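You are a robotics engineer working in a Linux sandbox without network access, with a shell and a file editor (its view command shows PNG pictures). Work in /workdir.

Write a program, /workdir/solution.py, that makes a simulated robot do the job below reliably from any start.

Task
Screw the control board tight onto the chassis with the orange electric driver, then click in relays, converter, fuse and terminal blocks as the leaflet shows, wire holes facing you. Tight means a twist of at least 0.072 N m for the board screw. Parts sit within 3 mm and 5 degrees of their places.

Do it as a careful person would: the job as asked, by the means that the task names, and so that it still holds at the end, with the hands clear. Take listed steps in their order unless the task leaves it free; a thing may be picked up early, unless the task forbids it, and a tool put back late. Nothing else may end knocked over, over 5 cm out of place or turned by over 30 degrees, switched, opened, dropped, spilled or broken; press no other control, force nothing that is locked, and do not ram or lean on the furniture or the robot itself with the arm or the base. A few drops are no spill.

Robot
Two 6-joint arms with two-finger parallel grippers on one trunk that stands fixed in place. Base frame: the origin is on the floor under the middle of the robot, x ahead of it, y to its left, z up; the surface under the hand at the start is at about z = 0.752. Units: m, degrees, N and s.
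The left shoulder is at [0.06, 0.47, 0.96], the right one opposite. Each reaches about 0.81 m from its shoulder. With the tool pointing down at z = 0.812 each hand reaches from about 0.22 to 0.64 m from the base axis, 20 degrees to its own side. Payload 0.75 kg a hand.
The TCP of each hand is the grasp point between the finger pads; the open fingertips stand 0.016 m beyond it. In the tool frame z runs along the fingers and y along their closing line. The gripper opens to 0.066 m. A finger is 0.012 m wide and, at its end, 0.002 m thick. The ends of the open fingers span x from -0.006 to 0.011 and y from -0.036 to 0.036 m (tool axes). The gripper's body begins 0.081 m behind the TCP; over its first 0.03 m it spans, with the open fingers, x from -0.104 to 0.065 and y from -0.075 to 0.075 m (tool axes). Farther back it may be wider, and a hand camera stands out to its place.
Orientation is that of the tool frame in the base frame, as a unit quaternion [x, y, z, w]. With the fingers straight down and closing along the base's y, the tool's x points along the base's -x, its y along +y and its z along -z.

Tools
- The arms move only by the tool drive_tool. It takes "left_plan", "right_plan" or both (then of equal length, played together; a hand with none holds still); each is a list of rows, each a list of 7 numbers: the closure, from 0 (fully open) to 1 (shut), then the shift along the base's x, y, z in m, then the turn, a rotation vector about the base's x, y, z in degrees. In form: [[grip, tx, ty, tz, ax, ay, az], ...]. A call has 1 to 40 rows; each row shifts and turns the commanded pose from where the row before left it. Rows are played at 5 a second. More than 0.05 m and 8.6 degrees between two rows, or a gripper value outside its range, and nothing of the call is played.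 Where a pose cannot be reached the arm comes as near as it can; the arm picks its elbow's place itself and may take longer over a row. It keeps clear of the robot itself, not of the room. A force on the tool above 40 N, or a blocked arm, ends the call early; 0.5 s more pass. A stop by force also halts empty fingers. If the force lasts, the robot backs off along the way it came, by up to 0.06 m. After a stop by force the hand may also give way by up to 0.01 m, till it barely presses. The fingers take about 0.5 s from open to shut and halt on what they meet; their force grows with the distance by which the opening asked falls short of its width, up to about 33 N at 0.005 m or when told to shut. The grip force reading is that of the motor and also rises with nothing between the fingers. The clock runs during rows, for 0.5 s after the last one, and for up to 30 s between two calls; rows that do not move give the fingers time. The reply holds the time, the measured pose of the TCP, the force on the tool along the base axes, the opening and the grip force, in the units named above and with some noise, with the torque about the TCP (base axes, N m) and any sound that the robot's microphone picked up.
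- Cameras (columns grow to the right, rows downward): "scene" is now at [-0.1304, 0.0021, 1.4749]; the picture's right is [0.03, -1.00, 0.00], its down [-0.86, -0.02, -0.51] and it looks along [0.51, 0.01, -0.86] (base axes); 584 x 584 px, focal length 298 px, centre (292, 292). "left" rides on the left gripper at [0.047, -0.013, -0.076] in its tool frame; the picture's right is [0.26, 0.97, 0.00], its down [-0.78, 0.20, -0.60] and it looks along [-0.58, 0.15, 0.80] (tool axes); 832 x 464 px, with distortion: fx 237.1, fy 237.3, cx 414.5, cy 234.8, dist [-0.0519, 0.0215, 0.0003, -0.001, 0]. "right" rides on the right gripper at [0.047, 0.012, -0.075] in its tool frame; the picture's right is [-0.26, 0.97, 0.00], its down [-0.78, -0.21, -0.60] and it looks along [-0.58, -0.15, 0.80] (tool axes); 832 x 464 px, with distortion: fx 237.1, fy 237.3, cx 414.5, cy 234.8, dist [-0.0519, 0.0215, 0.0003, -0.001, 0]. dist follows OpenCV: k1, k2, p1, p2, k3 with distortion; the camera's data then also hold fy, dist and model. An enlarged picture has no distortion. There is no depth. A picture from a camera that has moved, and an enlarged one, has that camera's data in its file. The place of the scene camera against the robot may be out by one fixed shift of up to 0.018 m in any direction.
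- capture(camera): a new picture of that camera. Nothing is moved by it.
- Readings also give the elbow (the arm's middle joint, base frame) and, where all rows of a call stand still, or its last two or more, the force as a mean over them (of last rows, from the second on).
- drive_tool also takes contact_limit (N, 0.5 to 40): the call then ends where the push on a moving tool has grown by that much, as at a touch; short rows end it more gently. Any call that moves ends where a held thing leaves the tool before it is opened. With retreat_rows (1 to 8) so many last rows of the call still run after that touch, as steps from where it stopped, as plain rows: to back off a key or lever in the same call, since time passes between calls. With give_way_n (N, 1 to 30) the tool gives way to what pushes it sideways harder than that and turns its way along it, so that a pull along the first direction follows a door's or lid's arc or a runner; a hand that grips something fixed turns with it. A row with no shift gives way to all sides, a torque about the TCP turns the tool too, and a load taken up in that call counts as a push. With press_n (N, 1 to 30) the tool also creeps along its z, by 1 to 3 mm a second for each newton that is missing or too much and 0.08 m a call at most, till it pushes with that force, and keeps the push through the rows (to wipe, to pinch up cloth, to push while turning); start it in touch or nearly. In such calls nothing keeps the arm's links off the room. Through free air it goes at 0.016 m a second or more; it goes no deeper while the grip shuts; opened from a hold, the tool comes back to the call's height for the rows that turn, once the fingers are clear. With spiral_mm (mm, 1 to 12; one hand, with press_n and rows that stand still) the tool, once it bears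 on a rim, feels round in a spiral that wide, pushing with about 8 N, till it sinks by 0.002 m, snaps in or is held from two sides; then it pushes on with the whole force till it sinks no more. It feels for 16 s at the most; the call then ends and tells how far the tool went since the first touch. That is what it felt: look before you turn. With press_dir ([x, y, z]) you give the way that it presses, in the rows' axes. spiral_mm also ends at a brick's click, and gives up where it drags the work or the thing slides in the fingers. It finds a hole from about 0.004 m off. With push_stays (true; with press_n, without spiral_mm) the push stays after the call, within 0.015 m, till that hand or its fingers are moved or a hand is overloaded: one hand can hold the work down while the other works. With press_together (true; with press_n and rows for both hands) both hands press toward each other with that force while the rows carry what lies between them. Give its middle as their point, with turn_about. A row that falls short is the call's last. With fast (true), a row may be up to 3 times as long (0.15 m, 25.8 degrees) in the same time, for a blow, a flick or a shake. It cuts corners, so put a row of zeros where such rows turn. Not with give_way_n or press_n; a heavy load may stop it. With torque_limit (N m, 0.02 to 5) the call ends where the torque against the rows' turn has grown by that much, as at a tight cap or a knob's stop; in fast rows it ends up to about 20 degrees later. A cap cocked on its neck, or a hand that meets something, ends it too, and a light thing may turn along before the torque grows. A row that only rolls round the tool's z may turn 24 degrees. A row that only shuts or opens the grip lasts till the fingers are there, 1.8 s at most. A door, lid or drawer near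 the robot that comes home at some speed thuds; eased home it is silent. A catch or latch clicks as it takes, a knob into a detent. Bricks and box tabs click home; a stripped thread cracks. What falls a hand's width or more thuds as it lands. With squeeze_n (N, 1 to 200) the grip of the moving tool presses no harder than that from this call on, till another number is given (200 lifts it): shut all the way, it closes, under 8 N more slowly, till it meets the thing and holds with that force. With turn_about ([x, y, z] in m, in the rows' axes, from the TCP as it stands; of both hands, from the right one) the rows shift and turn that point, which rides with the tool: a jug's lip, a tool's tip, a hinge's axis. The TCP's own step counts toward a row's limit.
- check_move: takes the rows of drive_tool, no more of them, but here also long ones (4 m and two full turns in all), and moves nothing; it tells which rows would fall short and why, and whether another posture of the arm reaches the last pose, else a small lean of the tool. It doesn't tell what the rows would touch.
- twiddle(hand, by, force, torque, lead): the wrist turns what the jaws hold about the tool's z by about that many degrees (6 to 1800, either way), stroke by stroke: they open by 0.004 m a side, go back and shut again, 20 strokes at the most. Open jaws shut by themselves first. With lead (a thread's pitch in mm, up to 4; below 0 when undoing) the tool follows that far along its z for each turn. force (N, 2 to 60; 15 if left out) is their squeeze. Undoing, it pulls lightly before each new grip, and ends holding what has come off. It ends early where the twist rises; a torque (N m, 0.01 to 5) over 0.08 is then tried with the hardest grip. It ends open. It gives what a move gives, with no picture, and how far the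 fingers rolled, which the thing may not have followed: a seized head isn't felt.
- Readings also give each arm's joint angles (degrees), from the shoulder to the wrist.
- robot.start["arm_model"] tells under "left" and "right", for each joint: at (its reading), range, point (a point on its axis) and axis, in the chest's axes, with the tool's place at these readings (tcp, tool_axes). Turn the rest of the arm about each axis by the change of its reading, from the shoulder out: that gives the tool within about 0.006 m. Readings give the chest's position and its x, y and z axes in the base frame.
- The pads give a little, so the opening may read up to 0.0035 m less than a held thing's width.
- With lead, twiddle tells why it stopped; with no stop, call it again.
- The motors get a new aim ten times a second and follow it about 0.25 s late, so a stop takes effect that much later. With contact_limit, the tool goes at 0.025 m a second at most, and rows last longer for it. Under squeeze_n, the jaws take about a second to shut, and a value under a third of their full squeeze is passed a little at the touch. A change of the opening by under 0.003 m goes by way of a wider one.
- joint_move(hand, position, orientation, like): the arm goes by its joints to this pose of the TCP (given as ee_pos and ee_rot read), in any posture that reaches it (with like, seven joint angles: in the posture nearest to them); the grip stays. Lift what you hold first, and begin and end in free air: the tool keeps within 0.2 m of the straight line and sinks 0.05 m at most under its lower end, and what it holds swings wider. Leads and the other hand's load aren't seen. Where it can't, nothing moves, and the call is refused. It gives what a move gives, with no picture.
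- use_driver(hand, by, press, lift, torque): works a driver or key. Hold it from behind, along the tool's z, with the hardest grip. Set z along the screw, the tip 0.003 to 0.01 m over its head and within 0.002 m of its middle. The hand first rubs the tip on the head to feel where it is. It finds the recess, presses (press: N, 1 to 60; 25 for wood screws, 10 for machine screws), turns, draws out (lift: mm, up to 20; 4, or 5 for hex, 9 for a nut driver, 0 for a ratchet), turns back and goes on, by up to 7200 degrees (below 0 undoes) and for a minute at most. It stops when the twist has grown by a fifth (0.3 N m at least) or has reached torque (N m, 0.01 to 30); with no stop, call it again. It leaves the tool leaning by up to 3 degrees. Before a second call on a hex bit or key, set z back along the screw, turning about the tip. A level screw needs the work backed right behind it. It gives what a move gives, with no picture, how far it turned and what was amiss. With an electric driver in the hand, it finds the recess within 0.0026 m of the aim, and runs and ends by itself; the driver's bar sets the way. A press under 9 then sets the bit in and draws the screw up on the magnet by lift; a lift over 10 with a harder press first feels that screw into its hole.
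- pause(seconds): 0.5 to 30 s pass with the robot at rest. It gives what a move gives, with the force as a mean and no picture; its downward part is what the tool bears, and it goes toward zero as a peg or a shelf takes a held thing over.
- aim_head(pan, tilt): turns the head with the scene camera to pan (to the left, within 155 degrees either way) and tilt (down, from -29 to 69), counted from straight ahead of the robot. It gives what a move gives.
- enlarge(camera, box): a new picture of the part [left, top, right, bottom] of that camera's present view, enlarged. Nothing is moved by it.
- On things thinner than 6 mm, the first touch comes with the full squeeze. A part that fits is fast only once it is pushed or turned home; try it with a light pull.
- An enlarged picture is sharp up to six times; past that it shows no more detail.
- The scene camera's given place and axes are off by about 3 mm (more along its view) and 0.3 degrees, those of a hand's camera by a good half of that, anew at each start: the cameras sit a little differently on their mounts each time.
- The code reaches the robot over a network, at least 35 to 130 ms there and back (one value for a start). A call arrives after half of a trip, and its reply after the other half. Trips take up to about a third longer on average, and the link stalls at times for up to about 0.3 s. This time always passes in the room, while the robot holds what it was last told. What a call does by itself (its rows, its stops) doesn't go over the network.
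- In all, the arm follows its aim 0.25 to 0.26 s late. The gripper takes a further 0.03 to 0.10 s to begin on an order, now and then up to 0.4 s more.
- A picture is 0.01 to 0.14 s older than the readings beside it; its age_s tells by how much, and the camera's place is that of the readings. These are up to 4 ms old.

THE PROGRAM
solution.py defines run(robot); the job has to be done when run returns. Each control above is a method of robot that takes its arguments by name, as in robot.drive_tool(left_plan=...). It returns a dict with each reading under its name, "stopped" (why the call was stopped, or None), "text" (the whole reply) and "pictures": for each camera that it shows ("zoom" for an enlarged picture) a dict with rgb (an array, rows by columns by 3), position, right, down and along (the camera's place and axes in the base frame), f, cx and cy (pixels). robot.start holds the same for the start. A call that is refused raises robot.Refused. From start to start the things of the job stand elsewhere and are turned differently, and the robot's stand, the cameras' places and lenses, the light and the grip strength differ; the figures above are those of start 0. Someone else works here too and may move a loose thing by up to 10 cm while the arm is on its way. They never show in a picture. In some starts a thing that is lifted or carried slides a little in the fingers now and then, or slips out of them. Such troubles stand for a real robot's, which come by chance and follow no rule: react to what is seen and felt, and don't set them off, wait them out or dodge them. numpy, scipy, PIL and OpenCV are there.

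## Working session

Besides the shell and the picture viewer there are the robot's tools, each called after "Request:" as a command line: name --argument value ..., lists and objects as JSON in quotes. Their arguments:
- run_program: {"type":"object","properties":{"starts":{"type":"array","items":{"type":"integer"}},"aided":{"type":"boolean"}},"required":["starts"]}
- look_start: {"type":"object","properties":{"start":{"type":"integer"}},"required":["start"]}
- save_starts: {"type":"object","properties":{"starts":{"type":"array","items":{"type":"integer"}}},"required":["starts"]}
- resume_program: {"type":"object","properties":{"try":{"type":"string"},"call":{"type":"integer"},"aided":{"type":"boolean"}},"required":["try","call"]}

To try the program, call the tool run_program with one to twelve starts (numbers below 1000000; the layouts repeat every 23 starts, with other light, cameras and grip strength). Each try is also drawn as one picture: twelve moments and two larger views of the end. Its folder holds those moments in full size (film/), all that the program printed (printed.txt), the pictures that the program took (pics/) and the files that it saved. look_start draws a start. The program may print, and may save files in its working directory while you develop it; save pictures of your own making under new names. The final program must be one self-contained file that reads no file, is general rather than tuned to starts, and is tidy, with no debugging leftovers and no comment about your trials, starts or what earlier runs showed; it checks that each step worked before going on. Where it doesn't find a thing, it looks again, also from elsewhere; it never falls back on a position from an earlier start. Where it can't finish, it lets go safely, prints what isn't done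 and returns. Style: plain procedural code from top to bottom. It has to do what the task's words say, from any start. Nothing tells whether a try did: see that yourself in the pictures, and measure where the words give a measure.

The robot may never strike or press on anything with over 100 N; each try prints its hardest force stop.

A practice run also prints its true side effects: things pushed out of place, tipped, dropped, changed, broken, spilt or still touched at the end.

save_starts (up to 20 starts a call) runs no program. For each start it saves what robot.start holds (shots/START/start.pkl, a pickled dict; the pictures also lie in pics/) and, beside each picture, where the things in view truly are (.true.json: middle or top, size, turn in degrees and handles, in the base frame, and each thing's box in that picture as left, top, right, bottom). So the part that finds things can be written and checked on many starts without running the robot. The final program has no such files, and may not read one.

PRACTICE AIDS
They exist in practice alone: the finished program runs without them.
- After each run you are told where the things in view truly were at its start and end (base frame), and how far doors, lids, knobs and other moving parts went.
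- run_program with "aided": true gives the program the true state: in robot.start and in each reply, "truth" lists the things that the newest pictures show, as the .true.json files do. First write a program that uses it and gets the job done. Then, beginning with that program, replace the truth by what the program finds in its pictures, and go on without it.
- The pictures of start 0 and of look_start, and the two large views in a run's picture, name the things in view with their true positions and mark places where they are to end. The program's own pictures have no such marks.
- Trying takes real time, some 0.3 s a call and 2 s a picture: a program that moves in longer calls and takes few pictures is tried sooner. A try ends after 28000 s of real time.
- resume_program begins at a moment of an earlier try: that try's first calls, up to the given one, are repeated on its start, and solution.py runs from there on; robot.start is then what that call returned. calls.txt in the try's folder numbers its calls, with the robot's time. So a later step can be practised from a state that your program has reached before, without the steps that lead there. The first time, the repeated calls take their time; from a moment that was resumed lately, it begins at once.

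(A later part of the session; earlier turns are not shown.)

```bash
cd /workdir && ls && ls src dev runs && cat src/a_geo.py && cat src/b_arm.py
```

```text
dev
pics
runs
shots
solution.py
src
start0
view
dev:
all.py
ba.py
ba2.py
base.py
e1.py
e2.py
e3.py
e4.py
errm.py
fing.py
fits.pkl
fits2.pkl
hooks0.py
kin.py
models0.py
mont.py
rec.py
util.py

runs:
003_start0
004_start0
005_start0
005_start4
006_start0
006_start18
007_start0
007_start18
008_start0
009_start0

src:
a_geo.py
b_arm.py
c_vis.py
import cv2
import numpy as np
from scipy.spatial.transform import Rotation

cv2.setNumThreads(1)

MM = 0.001
X, Y, Z = np.eye(3)


# ------------------------------------------------------------------ poses (4 x 4 matrices)

def turn(axis, degrees):
    """Rotation matrix about a unit axis."""
    x, y, z = axis
    k = np.array([[0, -z, y], [z, 0, -x], [-y, x, 0]])
    a = np.radians(degrees)
    return np.eye(3) + np.sin(a) * k + (1 - np.cos(a)) * (k @ k)


def pose(position=(0, 0, 0), rotation=None):
    out = np.eye(4)
    out[:3, 3] = position
    if rotation is not None:
        out[:3, :3] = rotation
    return out


def inverse(frame):
    return pose(-frame[:3, :3].T @ frame[:3, 3], frame[:3, :3].T)


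def carry(frame, points):
    return np.asarray(points) @ frame[:3, :3].T + frame[:3, 3]


def shifted(frame, by):
    return pose(frame[:3, 3] + by, frame[:3, :3])


def nudged(frame, twist, centre=None):
    """The frame shifted by twist[:3] and turned by twist[3:] (radians) about centre."""
    centre = frame[:3, 3] if centre is None else centre
    rotation = cv2.Rodrigues(np.array(twist[3:], float))[0]
    return pose(rotation @ (frame[:3, 3] - centre) + centre + twist[:3], rotation @ frame[:3, :3])


def twist_between(start, end, centre=None):
    """The twist with which nudged() takes start to end."""
    centre = start[:3, 3] if centre is None else centre
    change = end @ inverse(start)
    return np.r_[carry(change, centre) - centre, Rotation.from_matrix(change[:3, :3]).as_rotvec()]


def norm(vectors):
    return np.linalg.norm(vectors, axis=-1)


def unit(vectors):
    return vectors / np.maximum(norm(vectors), 1e-12)[..., None]


def wrap(degrees, period=360):
    return (degrees + period / 2) % period - period / 2


def yaw_of(frame):
    return np.degrees(np.arctan2(frame[1, 0] - frame[0, 1], frame[0, 0] + frame[1, 1]))


def lean_of(frame):
    return np.degrees(np.arccos(np.clip(frame[2, 2], -1, 1)))


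def upright(position, yaw):
    return pose(position, turn(Z, yaw))


def spread(mm, degrees):
    """Six standard deviations of a pose; each argument is one number or three."""
    return np.r_[np.ones(3) * mm * MM, np.ones(3) * np.radians(degrees)]


# ------------------------------------------------------------------ the arms
# Joint vectors are in degrees: heading, shoulder, elbow, forearm roll, wrist pitch, wrist roll.

UPPER_ARM, FOREARM, HAND = np.array([0.06, 0, 0.3]), 0.3, 0.19975
JOINT_LOW = np.array([-170, -60, 19, -165, -100, -168])
JOINT_HIGH = np.array([170, 69, 165, 165, 121, 168])
JOINT_STIFFNESS = np.radians([43, 265, 227, 78, 37, 10])        # N m for each degree
JOINT_PLAY = np.array([0.05, 0.05, 0.07, 0.15, 0.12, 0.3])      # misses too small to chase
# How a hand truly lies against its readings: base twist, joint offsets, sag under gravity, tool twist.
ERROR_SIGMA = np.r_[spread(9, 0.4), np.radians([0.6, 1, 1, 2, 2, 3]), np.radians([1, 1.5, 0.6, 0.6]), spread(3, 0.7)]


def new_arm(name, side, start):
    view = np.array([[0.2564 * side, 0.9666, 0], [-0.7751, 0.2057 * side, -0.5974], [-0.5774, 0.153 * side, 0.802]])
    return {"name": name, "side": side,
            "shoulder": np.round(np.add(start["chest position"], start["arm_model"][name]["point"][1]), 3),
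            "signs": np.array([-side, 1, 1, -side, 1, -side]),
            "mount": pose([0.047, -0.0125 * side, -0.0754], Rotation.from_matrix(view.T).as_matrix()),
            "error": np.zeros(len(ERROR_SIGMA)), "doubt": np.diag(ERROR_SIGMA ** 2),
            "bias": np.zeros(6), "grip": 0.0, "load": None}


def chain(arm, q):
    """The tool frame, the six joint axes and a point on each of them."""
    waist = turn(Z, q[0])
    fore = waist @ turn(Y, q[1] + q[2])
    rolled = fore @ turn(Z, q[3])
    tool = rolled @ turn(Y, q[4]) @ turn(Z, q[5])
    elbow = arm["shoulder"] + waist @ turn(Y, q[1]) @ UPPER_ARM
    wrist = elbow + fore[:, 2] * FOREARM
    axes = np.array([Z, waist[:, 1], waist[:, 1], fore[:, 2], rolled[:, 1], tool[:, 2]])
    points = np.array([arm["shoulder"], arm["shoulder"], elbow, wrist, wrist, wrist])
    return pose(wrist + tool[:, 2] * HAND, tool), axes, points


def jacobian(arm, q, point=None):
    """Twist of a point on the hand for each radian of each joint."""
    tool, axes, points = chain(arm, q)
    return np.c_[np.cross(axes, (tool[:3, 3] if point is None else point) - points), axes].T


def gravity_levers(arm, q):
    """A measure of the arm's own weight on each joint."""
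    tool, axes, points = chain(arm, q)
    elbow, wrist = points[2], points[3]
    levers = wrist + 0.09 * tool[:3, 2] - points
    levers[:3] += 0.8 * ((elbow + wrist) / 2 - points[:3])
    levers[1] += 0.6 * (elbow - points[1])
    return (levers[:, 0] * axes[:, 1] - levers[:, 1] * axes[:, 0]) * [0, 1, 1, 10, 10, 0]


def bent(arm, q):
    error = arm["error"]
    return np.degrees(error[6:12] + np.r_[0, error[12:16], 0] * gravity_levers(arm, q))


def error_frames(arm):
    return nudged(np.eye(4), arm["error"][:6], arm["shoulder"]), nudged(np.eye(4), arm["error"][16:])


def hand_frame(arm, q=None):
    """Where the fingers truly are at these joint readings."""
    q = arm["q"] if q is None else q
    base, tool = error_frames(arm)
    return base @ chain(arm, q + bent(arm, q))[0] @ tool


def ideal_joints(arm, tool, near):
    wrist = tool[:3, 3] - tool[:3, 2] * HAND - arm["shoulder"]
    upper = norm(UPPER_ARM)
    fold = (wrist @ wrist - upper ** 2 - FOREARM ** 2) / (2 * upper * FOREARM)
    if abs(fold) > 1:
        return None
    fold, crook = np.arccos(fold), np.arctan2(UPPER_ARM[0], UPPER_ARM[2])
    rise = np.arctan2(norm(wrist[:2]), wrist[2]) - np.arctan2(FOREARM * np.sin(fold), upper + FOREARM * np.cos(fold))
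    q = np.degrees([np.arctan2(wrist[1], wrist[0]), rise - crook, fold + crook])
    m = (turn(Z, q[0]) @ turn(Y, q[1] + q[2])).T @ tool[:3, :3]
    end = np.degrees([np.arctan2(m[1, 2], m[0, 2]), np.arccos(np.clip(m[2, 2], -1, 1)), np.arctan2(m[2, 1], -m[2, 0])])
    flipped = wrap(end * [1, -1, 1] + [180, 0, 180])
    roll = 0 if near is None else near[3]
    return np.r_[q, end if abs(end[0] - roll) <= abs(flipped[0] - roll) else flipped]


def joints_for(arm, frame, near=None):
    """The joint readings at which the fingers are truly at frame, or None if out of reach."""
    base, tool = error_frames(arm)
    q = ideal_joints(arm, inverse(base) @ frame @ inverse(tool), near)
    if q is None:
        return None
    q = q - bent(arm, q - bent(arm, q))
    return q if np.all((q > JOINT_LOW) & (q < JOINT_HIGH)) else None


def learn_error(arm, seen, covariance):
    """Kalman update of the arm's error from one sighting of its true hand frame."""
    frame, moves = hand_frame(arm), jacobian(arm, arm["q"])
    base = np.eye(6)
    base[:3, 3:] = np.cross(np.eye(3), frame[:3, 3] - arm["shoulder"]).T
    slope = np.hstack([base, moves, (moves * gravity_levers(arm, arm["q"]))[:, 1:5], np.kron(np.eye(2), frame[:3, :3])])
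    miss = twist_between(frame, seen)
    total = slope @ arm["doubt"] @ slope.T + 4 * covariance + np.diag(spread(0.4, 0.1) ** 2)
    if miss @ np.linalg.solve(total, miss) > 60:
        return False
    gain = arm["doubt"] @ slope.T @ np.linalg.inv(total)
    arm["error"] = arm["error"] + gain @ miss
    arm["doubt"] = arm["doubt"] - gain @ slope @ arm["doubt"]
    return True


def take_readings(job, reply):
    for arm in job["arms"]:
        name = arm["name"]
        q = np.delete(reply[name + "_joint angles"], 2) * arm["signs"]
        read = pose(reply[name + "_ee_pos"], Rotation.from_quat(reply[name + "_ee_rot"]).as_matrix())
        grain = spread(0.1, 0.035)
        rows = np.vstack([jacobian(arm, q) / grain[:, None], np.eye(6) / np.radians(0.03)])
        miss = np.r_[twist_between(chain(arm, q)[0], read) / grain, np.zeros(6)]
        arm["q"] = q + np.degrees(np.linalg.lstsq(rows, miss, rcond=None)[0])
        arm["opening"], arm["force"] = reply[name + "_opening"], np.array(reply[name + "_contact_force"])
    return reply


def lag(arm, q, way):
    """How far the soft joints come to rest from their aim after turning that way (-1 to 1)."""
    load = gravity_levers(arm, q)
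    sag = load * [0, 1.35, 0.9, 0.3, 0.3, 0]
    friction = [0.14, 0.26, 0.3, 0.17, 0.2, 0.25] + np.abs(load) * [0, 0.6, 0, 0, 0, 0]
    return sag - friction * way + arm["bias"]


def play(job, arm, aims, grips=None, **options):
    """Send joint aims to the arm as rows of drive_tool."""
    grips = [arm["grip"]] * len(aims) if grips is None else grips
    for first in range(0, len(aims), 40):
        rows = []
        for aim, grip in zip(aims[first:first + 40], grips[first:]):
            step = twist_between(chain(arm, arm["aim"])[0], chain(arm, aim)[0])
            rows.append([float(grip), *step[:3].tolist(), *np.degrees(step[3:]).tolist()])
            arm["aim"], arm["grip"] = np.array(aim), grip
        reply = take_readings(job, job["robot"].drive_tool(**{arm["name"] + "_plan": rows}, **options))
        if reply["stopped"]:
            arm["aim"] = arm["q"] - lag(arm, arm["q"], 0)
            break
    return reply


def paced(arm, aims, speed=0.2):
    """Rows that lead smoothly from the present aim through these aims; speed is in m/s."""
    aims = np.array([arm["aim"], *aims])
    fine = [aims[0]]
    for a, b in zip(aims, aims[1:]):
        fine.extend(np.linspace(a, b, int(np.abs(b - a).max() / 3) + 2)[1:])
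    frames = [chain(arm, q)[0] for q in fine]
    steps = np.array([twist_between(a, b) for a, b in zip(frames, frames[1:])])
    effort = np.max([norm(steps[:, :3]), 0.3 * norm(steps[:, 3:]), 0.004 * np.abs(np.diff(fine, axis=0)).max(1)], 0)
    clock = np.r_[0, np.cumsum(effort + 1e-9)]
    count = int(clock[-1] / (0.2 * speed)) + 1
    pace = np.r_[0.5, np.ones(count - 1), 0.5] if clock[-1] > 0.02 else np.ones(count)
    times = np.cumsum(pace) / pace.sum() * clock[-1]
    return list(np.array([np.interp(times, clock, column) for column in np.transpose(fine)]).T)


def swing(job, arm, route, speed=0.2):
    """Move through joint postures."""
    way = np.sign(route[-1] - ([arm["q"]] + list(route))[-2])
    aims = [q - lag(arm, q, 0) for q in route[:-1]] + [route[-1] - lag(arm, route[-1], way)]
    return play(job, arm, paced(arm, aims, speed))


def jump(job, arm, q):
    """Go to a posture through free air by the robot's own way; the arm's aim is then known exactly."""
    aim = q - lag(arm, q, 0)
    tool = chain(arm, aim)[0]
    reply = job["robot"].joint_move(hand=arm["name"], position=tool[:3, 3].tolist(),
                                    orientation=Rotation.from_matrix(tool[:3, :3]).as_quat().tolist(),
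                                    like=np.insert(aim * arm["signs"], 2, 0).tolist())
    arm["aim"] = aim
    return take_readings(job, reply)
```

```bash
cd /workdir && cat src/c_vis.py && cat dev/hooks0.py dev/models0.py dev/rec.py
```

```text
# ------------------------------------------------------------------ fitting edge models to pictures
# An edge model is an array with one row for each sample point on an edge of a thing.

AT, ALONG, INWARD, FACE_A, FACE_B, TONE = (slice(i, i + 3) for i in range(0, 18, 3))
LIGHT, CREASE, SPAN = 18, 19, 20


def tone(rgb):
    """Brightness and two opponent colours, on a logarithmic scale."""
    mix = np.array([[1 / 3, 1 / 3, 1 / 3], [0.707, -0.707, 0], [0.408, 0.408, -0.816]], np.float32)
    return np.log(np.asarray(rgb, np.float32) + 14) @ mix.T


def edge_rows(points, along, inward, face_a, face_b, colour, length, crease=0):
    rows = np.zeros((len(points), 21))
    rows[:, AT], rows[:, ALONG], rows[:, INWARD] = points, along, inward
    rows[:, FACE_A], rows[:, FACE_B] = face_a, face_b
    rows[:, TONE], rows[:, LIGHT] = tone(COLOURS[colour][0]), COLOURS[colour][1]
    rows[:, CREASE], rows[:, SPAN] = crease, length / max(len(points), 1)
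    return rows


def line_edge(start, end, inward, face_a, face_b, colour, count, crease=0):
    start, end = np.asarray(start, float), np.asarray(end, float)
    points = start + np.outer((np.arange(count) + 0.75) / (count + 0.5), end - start)
    return edge_rows(points, unit(end - start), inward, face_a, face_b, colour, norm(end - start), crease)


def rectangle_edges(centre, size, colour, count, inside=1, axes=(X, Y, Z)):
    """A flat rectangle of that colour; with inside -1, a window in that colour."""
    rows = []
    for i in (0, 1):
        for side in (-1, 1):
            middle, half = centre + side * axes[i] * size[i] / 2, axes[1 - i] * size[1 - i] / 2
            rows.append(line_edge(middle - half, middle + half, -side * inside * axes[i],
                                  axes[2], axes[2], colour, count))
    return np.vstack(rows)


def circle_edges(centre, radius, colour, count, inside=1):
    angles = np.arange(count) * 2 * np.pi / count
    outward = np.c_[np.cos(angles), np.sin(angles), np.zeros(count)]
    return edge_rows(centre + radius * outward, np.cross(Z, outward), -inside * outward, Z, Z, colour,
                     2 * np.pi * radius)


def box_edges(foot, size, colour, count, crease=0):
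    """The twelve edges of a box that stands with the middle of its bottom at foot."""
    axes, rows = np.eye(3), []
    for i, j, k in ((0, 1, 2), (1, 2, 0), (2, 0, 1)):
        for a in (-1, 1):
            for b in (-1, 1):
                middle = foot + (Z * size[2] + a * axes[i] * size[i] + b * axes[j] * size[j]) / 2
                half = axes[k] * size[k] / 2
                rows.append(line_edge(middle - half, middle + half, -a * axes[i] - b * axes[j], a * axes[i],
                                      b * axes[j], colour, np.resize(count, 3)[k], crease))
    return np.vstack(rows)


def solid(foot, size, frame=None):
    """A box as its centre frame and half sizes; foot is the middle of its bottom."""
    centre = pose(np.asarray(foot, float) + Z * size[2] / 2)
    return (centre if frame is None else frame @ centre), np.asarray(size, float) / 2


def placed(solids, frame):
    return [(frame @ centre, half) for centre, half in solids]


def project(picture, points):
    local = (np.asarray(points) - picture["frame"][:3, 3]) @ picture["frame"][:3, :3]
    return local[..., :2] / np.maximum(local[..., 2:], 1e-3) * picture["f"] + picture["centre"]


def rays(picture, pixels):
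    flat = (np.asarray(pixels, float) - picture["centre"]) / picture["f"]
    return unit(np.concatenate([flat, np.ones_like(flat[..., :1])], -1) @ picture["frame"][:3, :3].T)


def on_level(picture, pixels, height):
    """Where the pixels' rays meet a level plane."""
    eye, way = picture["frame"][:3, 3], rays(picture, pixels)
    return eye + way * ((height - eye[2]) / np.minimum(way[..., 2:], -1e-3))


def sample(image, pixels):
    flat = np.asarray(pixels, np.float32).reshape(-1, 2)
    padded = np.resize(flat, (-(-len(flat) // 1024), 1024, 2))
    values = cv2.remap(image, padded, None, cv2.INTER_LINEAR, borderMode=cv2.BORDER_CONSTANT)
    return values.reshape((-1,) + image.shape[2:])[:len(flat)].reshape(np.shape(pixels)[:-1] + image.shape[2:])


def hidden(eye, points, solids):
    """Which points have one of the solids between them and the eye."""
    out = np.zeros(len(points), bool)
    for centre, half in solids:
        start = (points - centre[:3, 3]) @ centre[:3, :3]
        way = (eye - points) @ centre[:3, :3] + 1e-12
        a, b = (-half - start) / way, (half - start) / way
        enter = np.maximum(np.minimum(a, b).max(1), 0)
        out |= (np.minimum(np.maximum(a, b).min(1), 1) - enter) * norm(way) > 0.3 * MM
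    return out


def visible_edges(picture, model, frame, blockers=()):
    """The model's samples that the picture shows, their outward normals in it, and which are creases."""
    edges, eye = model["edges"], picture["frame"][:3, 3]
    view = unit(carry(inverse(frame), eye) - edges[:, AT])
    a, b = (view * edges[:, FACE_A]).sum(1), (view * edges[:, FACE_B]).sum(1)
    flat = (edges[:, FACE_A] == edges[:, FACE_B]).all(1)
    crease = ~flat & (np.minimum(a, b) > 0.2) & (edges[:, CREASE] > 0)
    points = carry(frame, edges[:, AT])
    pixels = project(picture, points)
    along = (project(picture, carry(frame, edges[:, AT] + 1e-4 * edges[:, ALONG])) - pixels) / 1e-4
    apart = np.arange(len(edges)) * 0.618 % 1 < norm(along) * edges[:, SPAN] / 3.5
    facing = np.where(flat, a > 0.15, crease | (a * b < 0))
    keep = np.flatnonzero(facing & apart & (sample(picture["free"], pixels) > 250))
    keep = keep[~hidden(eye, points[keep], placed(model.get("solids", []), frame) + list(blockers))]
    edges, pixels, along = edges[keep], pixels[keep], unit(along[keep])
    inward = project(picture, carry(frame, edges[:, AT] + 1e-4 * edges[:, INWARD])) - pixels
    normals = along[:, ::-1] * [1, -1]
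    return keep, normals * -np.sign((normals * inward).sum(1))[:, None], crease[keep]


def edge_strength(edges, inner, outer):
    """How much nearer to an edge's own colour its inner side is than its outer side."""
    scale = np.stack([edges[..., LIGHT], 1 + 0 * edges[..., LIGHT], 1 + 0 * edges[..., LIGHT]], -1)
    return norm((outer - edges[..., TONE]) * scale) - norm((inner - edges[..., TONE]) * scale)


def match_edges(picture, model, frame, reach, blockers=()):
    """For each visible sample, the nearest fitting edge within reach (pixels) along its normal."""
    keep, normals, crease = visible_edges(picture, model, frame, blockers)
    if not len(keep):
        return keep, np.zeros((0, 2)), normals, np.zeros(0)
    edges = model["edges"][keep]
    pixels = project(picture, carry(frame, edges[:, AT]))
    steps = np.arange(-reach - 4, reach + 4.1)
    line = pixels[:, None] + steps[:, None] * normals[:, None]
    sideways = normals[:, None, ::-1] * [1.2, -1.2]
    profile = sample(picture["rgb"], np.stack([line - sideways, line, line + sideways])).mean(0)
    tones = tone(profile)
    inner, outer = tones[:, 2:-6], tones[:, 6:-2]
    shade = np.abs(inner - outer)[..., 0] * np.exp(-(norm((outer - inner)[..., 1:]) / 0.3) ** 2)
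    strength = np.where(crease[:, None], shade, edge_strength(edges[:, None], inner, outer))
    slope = norm(profile[:, 2:] - profile[:, :-2])
    peak = (slope[:, 3:-3] >= slope[:, 2:-4]) & (slope[:, 3:-3] >= slope[:, 4:-2])
    score = np.tanh(strength / 0.35) * peak * np.exp(-0.5 * (steps[4:-4] / reach) ** 2)
    best, row = score.argmax(1), np.arange(len(keep))
    window = slope[row[:, None], best[:, None] + np.arange(1, 6)]
    window = np.clip(np.minimum(window, window[:, 2:3]) - 0.4 * window[:, 2:3], 1e-9, None)
    offset = steps[4:-4][best] + window @ np.arange(-2, 3) / window.sum(1)
    weight = np.clip((score[row, best] - 0.12) / 0.25, 0, 1)
    return keep, pixels + offset[:, None] * normals, normals, weight


def fit(pictures, model, frame, sigma, reaches=(10, 6, 4, 3), blockers=(), centre=None, prior=None):
    """Refine a thing's frame in one or more pictures; sigma tells how far it may lie from the prior."""
    prior = frame if prior is None else prior
    centre = prior[:3, 3] if centre is None else centre
    information = np.diag(sigma ** -2.0)
    for reach in reaches:
        matches = [match_edges(picture, model, frame, reach, blockers) for picture in pictures]
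        weight = np.concatenate([match[3] for match in matches])
        for cut in (reach, reach / 2, reach / 4):
            rows, misses = [], []
            for picture, (keep, found, normals, _) in zip(pictures, matches):
                points = carry(frame, model["edges"][keep, AT])
                local = carry(inverse(picture["frame"]), points)
                pull = np.c_[normals, -(normals * local[:, :2]).sum(1) / local[:, 2]] * picture["f"] / local[:, 2:]
                pull = pull @ picture["frame"][:3, :3].T
                rows.append(np.c_[pull, np.cross(points - centre, pull)])
                misses.append(((found - project(picture, points)) * normals).sum(1))
            rows, miss = np.vstack(rows), np.concatenate(misses)
            trust = weight / (1 + (miss / cut) ** 2) ** 2 / max(1, cut) ** 2
            total = rows.T @ (rows * trust[:, None]) + information
            pull = rows.T @ (trust * miss) - information @ twist_between(prior, frame, centre)
            frame = nudged(frame, np.linalg.solve(total, pull), centre)
    hits = int(((np.abs(miss) < 1.3) & (weight > 0.3)).sum())
    return {"frame": frame, "hits": hits, "share": hits / max(len(miss), 1), "covariance": np.linalg.inv(total)}


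def rank_frames(picture, model, frames, blur, blockers=()):
    """A coarse score for each of many frames that all show the thing much as the first does."""
    keep, normals, crease = visible_edges(picture, model, frames[0], blockers)
    some = np.flatnonzero(~crease)[::max(1, len(keep) // 250)]
    if not len(some):
        return np.zeros(len(frames))
    edges, normals, frames = model["edges"][keep[some]], normals[some], np.asarray(frames)
    if ("soft", blur) not in picture:
        picture["soft", blur] = cv2.GaussianBlur(tone(picture["rgb"]), (0, 0), blur * 0.6)
    pixels = project(picture, edges[:, AT] @ frames[:, :3, :3].transpose(0, 2, 1) + frames[:, None, :3, 3])
    inner, outer = (sample(picture["soft", blur], pixels + side * blur * normals) for side in (-1, 1))
    free = sample(picture["free"], pixels) > 250
    return (np.tanh(edge_strength(edges, inner, outer) / 0.35) * free).mean(1)

exec(open('/workdir/src/a_geo.py').read())
COLOURS={'pcb':((25,140,65),0.15),'white':((235,235,240),0.7),'black':((25,25,28),0.5),'teal':((70,120,115),0.3),'steel':((110,120,145),0.3),'brass':((170,150,105),0.2),
'yellow':((220,185,40),0.1),'green':((75,150,60),0.2),'grey':((120,122,135),0.3),'orange':((205,100,35),0.1),'blue':((35,80,190),0.2),'red':((170,30,35),0.1),'mat':((85,130,180),0.3)}
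exec(open('/workdir/src/c_vis.py').read())
FINGER=np.array([[10,-.3,16],[-2,-.3,16],[10,2,16],[-2,2,16],[29,5,-54],[29,25,-54],[27,5,-48],[27,25,-48],[-22,5,-54],[-22,25,-54],[27,6,-61],[27,25,-61],[22,6,-74],[22,25,-74],[-16,6,-81],[-16,25,-81]])*MM
MOUNT={h:pose([0.047,-0.0125*s,-0.0754],Rotation.from_matrix(np.array([[0.2564*s,0.9666,0],[-0.7751,0.2057*s,-0.5974],[-0.5774,0.153*s,0.802]]).T).as_matrix()) for h,s in (('left',1),('right',-1))}
def topic(p):
    R=Rotation.from_matrix(np.c_[p['right'],p['down'],p['along']]).as_matrix()
    q={'frame':pose(p['position'],R),'f':p['f'],'centre':np.array([p['cx'],p['cy']])-0.5,'rgb':p['rgb'].astype(np.float32),'src':p}
    free=np.zeros(p['rgb'].shape[:2],np.uint8);free[4:-4,4:-4]=255
    if p['cam']!='scene':
        o=p['r'][p['cam']+'_opening'];c=dict(q,frame=MOUNT[p['cam']])
        for s in (1,-1):
            uv=cv2.convexHull(np.clip(project(c,(FINGER+Y*o/2)*[1,s,1]),-2e4,2e4).astype(np.int32))
            cv2.fillConvexPoly(free,uv,0);cv2.polylines(free,[uv],True,0,int(q['f']*0.06))
    q['free']=free
    return q
def draw(pic,model,frame,im=None,sc=1,blockers=()):
    if im is None: im=cv2.resize(np.clip(pic['rgb'][:,:,::-1],0,255).astype(np.uint8),None,fx=sc,fy=sc,interpolation=cv2.INTER_CUBIC)
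    keep,found,n,w=match_edges(pic,model,frame,3,blockers)
    uv=project(pic,carry(frame,model['edges'][keep,AT]))
    for a,b,c in zip(uv,found,w):
        ok=c>0.3 and norm(a-b)<1.3
        cv2.circle(im,tuple((((a+.5)*sc-.5)*8).round().astype(int).tolist()),7,(255,0,255) if ok else (0,0,255),-1,cv2.LINE_AA,3)
    return im
BP=dict(bx=150,by=220,hx=63,hy=100,px=18,ro=5.1,ri=2.75,sh=9,rx=49,ry1=19,ry2=57,rsx=33.5,rsy=26.5,cx=0,cy=59,csx=30.5,csy=45.5,fx=0,fy=-56,fsx=17.5,fsy=33.5,
 tx=-56,th=8,gy=48,ey=-6,oy=-53,tsx=19.5,gsy=45.5,esy=31.5,osy=25.5,yx=0,yy=0,ysx=10.5,ysy=35,yh=28)
def board_model(P):
    g={k:v*MM for k,v in P.items()};E=[rectangle_edges(0*X,(g['bx'],g['by']),'pcb',40)];S=[]
    for x in (-g['hx'],g['px'],g['hx']):
        for y in (-g['hy'],g['hy']):
            E+=[circle_edges(np.array([x,y,0]),g['ro'],'white',14),circle_edges(np.array([x,y,0]),g['ri'],'white',8,-1)]
    for x,y,sx,sy,h,c in [(g['rx'],y,g['rsx'],g['rsy'],g['sh'],'black') for y in (g['ry2'],g['ry1'],-g['ry1'],-g['ry2'])]+[(g['cx'],g['cy'],g['csx'],g['csy'],g['sh'],'black'),(g['fx'],g['fy'],g['fsx'],g['fsy'],g['sh'],'black'),(g['tx'],g['gy'],g['tsx'],g['gsy'],g['th'],'green'),(g['tx'],g['ey'],g['tsx'],g['esy'],g['th'],'grey'),(g['tx'],g['oy'],g['tsx'],g['osy'],g['th'],'orange')]:
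        E.append(box_edges(np.array([x,y,0]),(sx,sy,h),c,(6,6,1)));S.append(solid([x,y,0],(sx,sy,h)))
    E.append(rectangle_edges(np.array([g['yx'],g['yy'],g['yh']]),(g['ysx'],g['ysy']),'yellow',6));S.append(solid([g['yx'],g['yy'],0],(g['ysx'],g['ysy'],g['yh'])));S.append(solid([0,0,0],(.026,.024,.022)))
    return {'edges':np.vstack(E),'solids':S}
CP=dict(px=230,py=310,tx=222,ty=302,cx=170,cy=250,ch=12,wl=24,ww=12,wh=5,wx=91.3,wy=131.3,wa=90,wb=60,sh=19,sr=2.2,ox=0,oy=0)
def chassis_model(P):
    g={k:v*MM for k,v in P.items()};o=np.array([g['ox'],g['oy'],0])
    E=[box_edges(-Z*.012+o,(g['px'],g['py'],.012),'black',(30,30,0)),rectangle_edges(o,(g['tx'],g['ty']),'teal',30),box_edges(0*X,(g['cx'],g['cy'],g['ch']),'steel',(30,30,0))]
    S=[]
    for s in (1,-1):
        S+=[solid([s*(g['cx']/2-.0012),0,0],(.0024,g['cy'],g['ch'])),solid([0,s*(g['cy']/2-.0012),0],(g['cx'],.0024,g['ch']))]
        for t in (1,-1):
            for c,z in (([s*g['wx'],t*g['wa'],0],(g['ww'],g['wl'],g['wh'])),([s*g['wb'],t*g['wy'],0],(g['wl'],g['ww'],g['wh']))):
                E.append(box_edges(o+c,z,'white',(4,4,0)));S.append(solid(o+c,z))
            E.append(circle_edges(np.array([s*.063,t*.1,g['sh']]),g['sr'],'black',12))
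    return {'edges':np.vstack(E),'solids':S}

import pickle, time, sys, os
np.set_printoptions(precision=2, suppress=True, linewidth=220)
class Rec:
    def __init__(s, robot):
        s.robot = robot; s.start = robot.start; s.Refused = robot.Refused; s.n = 0; s.r = robot.start; s.f = open('log2.pkl', 'wb')
    def __getattr__(s, name):
        def call(**k):
            t = time.time(); r = getattr(s.robot, name)(**k); s.n += 1
            if 'left_ee_pos' in r: s.r = r
            pickle.dump((s.n, name, k, {a: b for a, b in r.items() if a != 'pictures'}, {a: b for a, b in s.r.items() if a not in ('pictures', 'text', 'truth', 'arm_model')}, None, time.time() - t), s.f); s.f.flush()
            extra = {a: b for a, b in r.items() if not a.startswith(('left', 'right', 'chest', 'head')) and 'times;' not in a and a not in ('t', 'text', 'pictures', 'truth', 'taken') and b is not None}
            if extra: print('   #', s.n, name, extra)
            return r
        return call
```

View /workdir/start0/pics/000_scene.png

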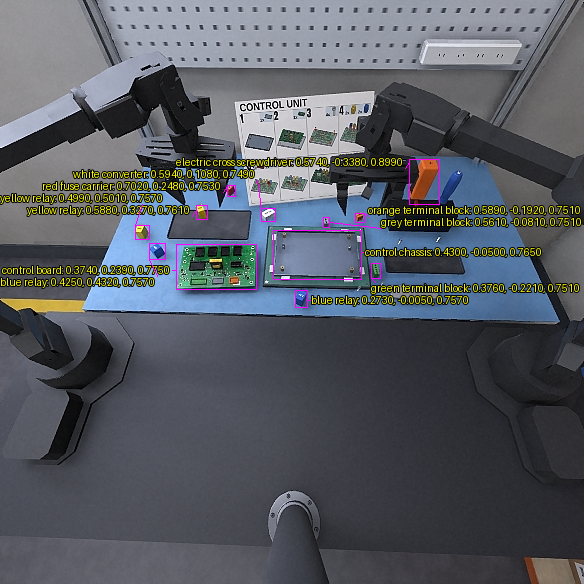

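```bash
cd /workdir && cat dev/util.py dev/mont.py dev/all.py dev/fing.py && cat dev/e4.py && ls runs/007_start0/pics | head -30 && ls view
```

```text
import sys,glob,json
sys.path.insert(0,'/workdir/dev')
from base import *
def loadpic(f):
    p=json.load(open(f[:-4]+'.json'))
    for k in ('position','right','down','along'): p[k]=np.array(p[k])
    p['rgb']=cv2.imread(f)[:,:,::-1].copy(); p['file']=f
    return p
def loadrun(run):
    """pictures of a run, each with its camera's name and the readings beside it"""
    L=pickle.load(open(f'/workdir/runs/{run}/log.pkl','rb'))
    F=sorted([f for f in glob.glob(f'/workdir/runs/{run}/pics/*.png') if '/000_' not in f],key=lambda f:int(f.split('/')[-1].split('_')[0]))
    C=[l for l in L if l[1] in('capture','enlarge')]
    out=[]
    for f,l in zip(F[-len(C):],C):
        p=loadpic(f);p['cam']=l[2]['camera'];p['r']=l[4];p['n']=l[0];p['cmd']=l[5];out.append(p)
    return out
def projs(p,P):
    d=np.asarray(P)-p['position'];z=d@p['along']
    return np.stack([p['cx']+p['f']*(d@p['right'])/z,p['cy']+p['f']*(d@p['down'])/z],-1)
def rect(p,c,R,z,xr,yr,s=5000,grid=0.01):
    xs=np.arange(xr[1],xr[0],-1/s);ys=np.arange(yr[1],yr[0],-1/s)
    X,Y=np.meshgrid(xs,ys,indexing='ij')
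    uv=projs(p,np.stack([X,Y,X*0+z],-1)@R.T+c).astype(np.float32)-0.5
    im=cv2.remap(p['rgb'][:,:,::-1].copy(),uv[...,0],uv[...,1],cv2.INTER_CUBIC)
    if grid:
      for x in np.arange(np.ceil(xr[0]/grid),xr[1]/grid):
        v=int(round((xr[1]-x*grid)*s));im[v:v+1,::6]=(255,0,255);cv2.putText(im,'%d'%(x*grid*1000+np.sign(x)*.1),(0,v),0,0.4,(0,255,255))
      for y in np.arange(np.ceil(yr[0]/grid),yr[1]/grid):
        u=int(round((yr[1]-y*grid)*s));im[::6,u:u+1]=(255,0,255);cv2.putText(im,'%d'%(y*grid*1000+np.sign(y)*.1),(u,10),0,0.4,(0,255,255))
    return im
def show(name,ims,cols=1,sc=1):
    ims=[cv2.resize(i,None,fx=sc,fy=sc,interpolation=cv2.INTER_CUBIC if sc>1 else cv2.INTER_AREA) for i in ims]
    H=max(i.shape[0] for i in ims);W=max(i.shape[1] for i in ims)
    ims=[cv2.copyMakeBorder(i,0,H-i.shape[0],0,W-i.shape[1],0) for i in ims]
    while len(ims)%cols: ims.append(ims[0]*0)
    cv2.imwrite('/workdir/view/'+name+'.jpg',np.vstack([np.hstack(ims[i:i+cols]) for i in range(0,len(ims),cols)]),[cv2.IMWRITE_JPEG_QUALITY,88])
import sys,cv2,numpy as np
# mont.py out cols scale files...
out,cols,sc=sys.argv[1],int(sys.argv[2]),float(sys.argv[3])
ims=[]
for f in sys.argv[4:]:
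    im=cv2.imread(f)
    im=cv2.resize(im,None,fx=sc,fy=sc,interpolation=cv2.INTER_CUBIC if sc>1 else cv2.INTER_AREA)
    cv2.putText(im,f.split('/')[-1][:-4],(3,14),0,0.5,(0,255,255),1)
    ims.append(im)
H=max(i.shape[0] for i in ims);W=max(i.shape[1] for i in ims)
ims=[cv2.copyMakeBorder(i,0,H-i.shape[0],0,W-i.shape[1],0) for i in ims]
while len(ims)%cols: ims.append(ims[0]*0)
cv2.imwrite('/workdir/view/'+out+'.png',np.vstack([np.hstack(ims[i:i+cols]) for i in range(0,len(ims),cols)]))
import json,pickle,numpy as np,cv2
ab={'control board':'B','board screw':'s','blue relay':'bR','yellow relay':'yR','white converter':'conv','red fuse carrier':'fuse','grey terminal block':'gyT','green terminal block':'gnT','orange terminal block':'oT','control chassis':'C','electric cross screwdriver':'D'}
for s in range(23):
    things={}
    for c in ['scene','left','right']:
        for t in json.load(open(f'shots/{s}/pics/000_{c}.true.json'))['things']:
            k=(t['name'],tuple(t.get('centre',t.get('top',[0]))))
            if k not in things: things[k]=t
    o=[]
    for k,t in things.items():
        if t['name'] in ab:
            c=t['centre']
            o.append(f"{ab[t['name']]}({c[0]*100:.0f},{c[1]*100:.0f}"+(f",y{t['yaw']:.0f}" if ab[t['name']] in 'BCD' else '')+(f",T{t['tilt']}" if t['tilt'] else '')+")")
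        else: o.append(str(t))
    print(s,' '.join(o))
ims=[]
for s in range(23):
    d=pickle.load(open(f'shots/{s}/start.pkl','rb'))
    im=d['pictures']['scene']['rgb'][80:340,50:560,::-1].copy()
    cv2.putText(im,str(s),(5,20),0,0.7,(0,255,255),2)
    ims.append(im)
ims.append(ims[0]*0)
for j in range(2):
    cv2.imwrite(f'view/all{j}.png',np.vstack([np.hstack(ims[j*12+i*3:j*12+i*3+3]) for i in range(4)]))
from ba import *
np.set_printoptions(precision=2,suppress=True,linewidth=220)
FP=dict(xa=-1,xb=10,y0=0,zt=15,sa=-0.3,si=0.09,sb=0.2,yo=2,so=0.38)
def finger_edges(P,o):
    d=32;E=[]
    a0=np.array([P['xa'],P['y0'],P['zt']]);a1=a0+np.array([P['sa'],P['si'],-1])*d
    b0=np.array([P['xb'],P['y0'],P['zt']]);c0=np.array([P['xb'],P['yo'],P['zt']]);c1=c0+np.array([P['sb'],P['so'],-1])*d
    for s in (1,-1):
        f=lambda v:(v*MM+Y*o/2)*[1,s,1]
        E+=[line_edge(f(a0),f(a1),X,-Z,-Z,'black',16),line_edge(f(a0+X),f(b0-X),-Z,-Z,-Z,'black',6),line_edge(f(c0),f(c1),-X,-Z,-Z,'black',16)]
    return {'edges':np.vstack(E),'solids':[]}
G={}
for s in range(23):
    d=pickle.load(open(f'/workdir/shots/{s}/start.pkl','rb'))
    for h in SIDE:
        p=d['pictures'][h];K=np.array([[p['f'],0,p['cx']-.5],[0,p['fy'],p['cy']-.5],[0,0,1]])
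        q=topic(dict(p,rgb=cv2.undistort(p['rgb'],K,p['dist']),cam='scene'));q['frame']=MOUNT[h];G[s,h]=[(q,d[h+'_opening'])]
for s in (0,18):
    for p in loadrun(f'007_start{s}')[6:12]:
        o=p['r'][p['cam']+'_opening']
        q=topic(dict(p,cam='scene'));q['frame']=MOUNT[p['cam']]
        if o>0.01:G[s,p['cam']].append((q,o))
ks=list(FP);x=np.array([FP[k] for k in ks],float);T={k:np.eye(4) for k in G};sig=spread(1.3,0.12)
for it,reach in enumerate([10,8,6,5,4,3,3,3]):
    H=np.eye(len(x))*0.1;g=np.zeros(len(x));rs=[];sh=[]
    for k,L in G.items():
        r=fit([L[0][0]],finger_edges(dict(zip(ks,x)),L[0][1]),T[k],sig,(reach+2,reach,3),prior=np.eye(4));T[k]=F=r['frame'];sh.append(r['share'])
        As=[];Bs=[];ms=[];ws=[]
        for pic,o in L:
            mod=lambda x:finger_edges(dict(zip(ks,x)),o)
            M=mod(x);D=np.stack([(mod(x+np.eye(len(x))[j]*0.001)['edges'][:,AT]-M['edges'][:,AT])/0.001 for j in range(len(x))],-1)
            keep,found,n,w=match_edges(pic,M,F,reach)
            pts=carry(F,M['edges'][keep,AT]);loc=carry(inverse(pic['frame']),pts)
            pull=(np.c_[n,-(n*loc[:,:2]).sum(1)/loc[:,2]]*pic['f']/loc[:,2:])@pic['frame'][:3,:3].T
            As.append(np.c_[pull,np.cross(pts,pull)]);Bs.append(np.einsum('ni,nik->nk',pull@F[:3,:3],D[keep]));m=((found-project(pic,pts))*n).sum(1);ms.append(m)
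            ws.append(w/(1+(m/(reach/3))**2)**2)
        A,B,m,w=np.vstack(As),np.vstack(Bs),np.concatenate(ms),np.concatenate(ws);rs+=list(m[w>0.1])
        U=np.linalg.inv(A.T@(A*w[:,None])+np.diag(sig**-2.));W=B.T@(A*w[:,None])
        H+=B.T@(B*w[:,None])-W@U@W.T;g+=B.T@(w*m)-W@U@(A.T@(w*m)-twist_between(np.eye(4),F)/sig**2)
    x=x+np.linalg.solve(H,g)
print(np.std(rs),dict(zip(ks,x.round(3).tolist())),np.array(sh))
E=np.array([twist_between(np.eye(4),t) for t in T.values()])
for i in (0,1):print(E[i::2,:3].mean(0)*1000,E[i::2,:3].std(0)*1000,np.abs(E[i::2,:3]).max(0)*1000)
def run(robot):
    sys.stdout=open('out.txt','w',buffering=1)
    robot=Rec(robot)
    job={'robot':robot,'arms':[new_arm('left',1,robot.start),new_arm('right',-1,robot.start)]}
    take_readings(job,robot.start)
    for a in job['arms']: a['aim']=a['q'].copy()
    a=job['arms'][0];jump(job,a,a['q'])
    DOWN=np.diag([-1.,1,-1])
    rng=np.random.default_rng(0)
    for P in ([0.42,0.14,0.84],[0.5,0.09,0.84]):
        T=pose(P,DOWN);swing(job,a,[joints_for(a,T)])
        for still in (1,3):
            out=[]
            for k in range(6):
                G=shifted(T,rng.normal(size=3)*0.004);q=joints_for(a,G);e=[]
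                for it in range(4):
                    d=q-a['q'];way=np.sign(d)*(abs(d)>JOINT_PLAY)
                    aim=np.where(way!=0,q-lag(a,q,way),a['aim'])
                    if it: aim=np.where((way==last)&(way!=0),a['aim']+d*0.8,aim)
                    last=way
                    play(job,a,paced(a,[aim],0.03)+[aim]*still)
                    e.append((hand_frame(a)-G)[:3,3]*1000)
                robot.pause(seconds=2);take_readings(job,robot.r);e.append((hand_frame(a)-G)[:3,3]*1000)
                out.append(e)
            print(P,q,still,'rms by iteration');print(np.sqrt((np.array(out)**2).mean(0)).T)
    # press on the mat
    T=pose([0.3,0.42,0.85],DOWN);swing(job,a,[joints_for(a,T)])
    T=pose([0.33,0.55,0.775],DOWN);swing(job,a,[joints_for(a,shifted(T,Z*.07)),joints_for(a,T)]);
    for P in ([0.62,0.52,0.77],):
        T=pose(P,DOWN);swing(job,a,[joints_for(a,shifted(hand_frame(a),Z*.1)),joints_for(a,shifted(T,Z*.1)),joints_for(a,T)])
        play(job,a,[a['aim']]*3,[1]*3)
        q=joints_for(a,shifted(T,-Z*0.036));aim=q-lag(a,q,0)
        play(job,a,paced(a,[aim],0.02)+[aim]*3)
        for j,d in ((0,.6),(2,.6),(3,.6),(4,.5),(1,.5)):
            o=[]
            for k in (1,2,1,0,-1,-2,-1,0):
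                r=play(job,a,[aim+np.eye(6)[j]*d*k/2]*3)
                o.append([(a['q']-a['aim'])[j],(jacobian(a,a['q']).T@np.r_[a['force'],r['left_ft_torque']])[j],a['q'][j]-q[j]])
            print(j,np.array(o).T)
000_left.json
000_left.png
000_right.json
000_right.png
000_scene.json
000_scene.png
005_scene.json
005_scene.png
006_zoom.json
006_zoom.png
007_zoom.json
007_zoom.png
008_zoom.json
008_zoom.png
009_zoom.json
009_zoom.png
010_zoom.json
010_zoom.png
012_zoom.json
012_zoom.png
014_zoom.json
014_zoom.png
016_zoom.json
016_zoom.png
020_zoom.json
020_zoom.png
022_zoom.json
022_zoom.png
024_zoom.json
024_zoom.png
a.jpg
a.png
all0.png
all1.png
b.jpg
b.png
```

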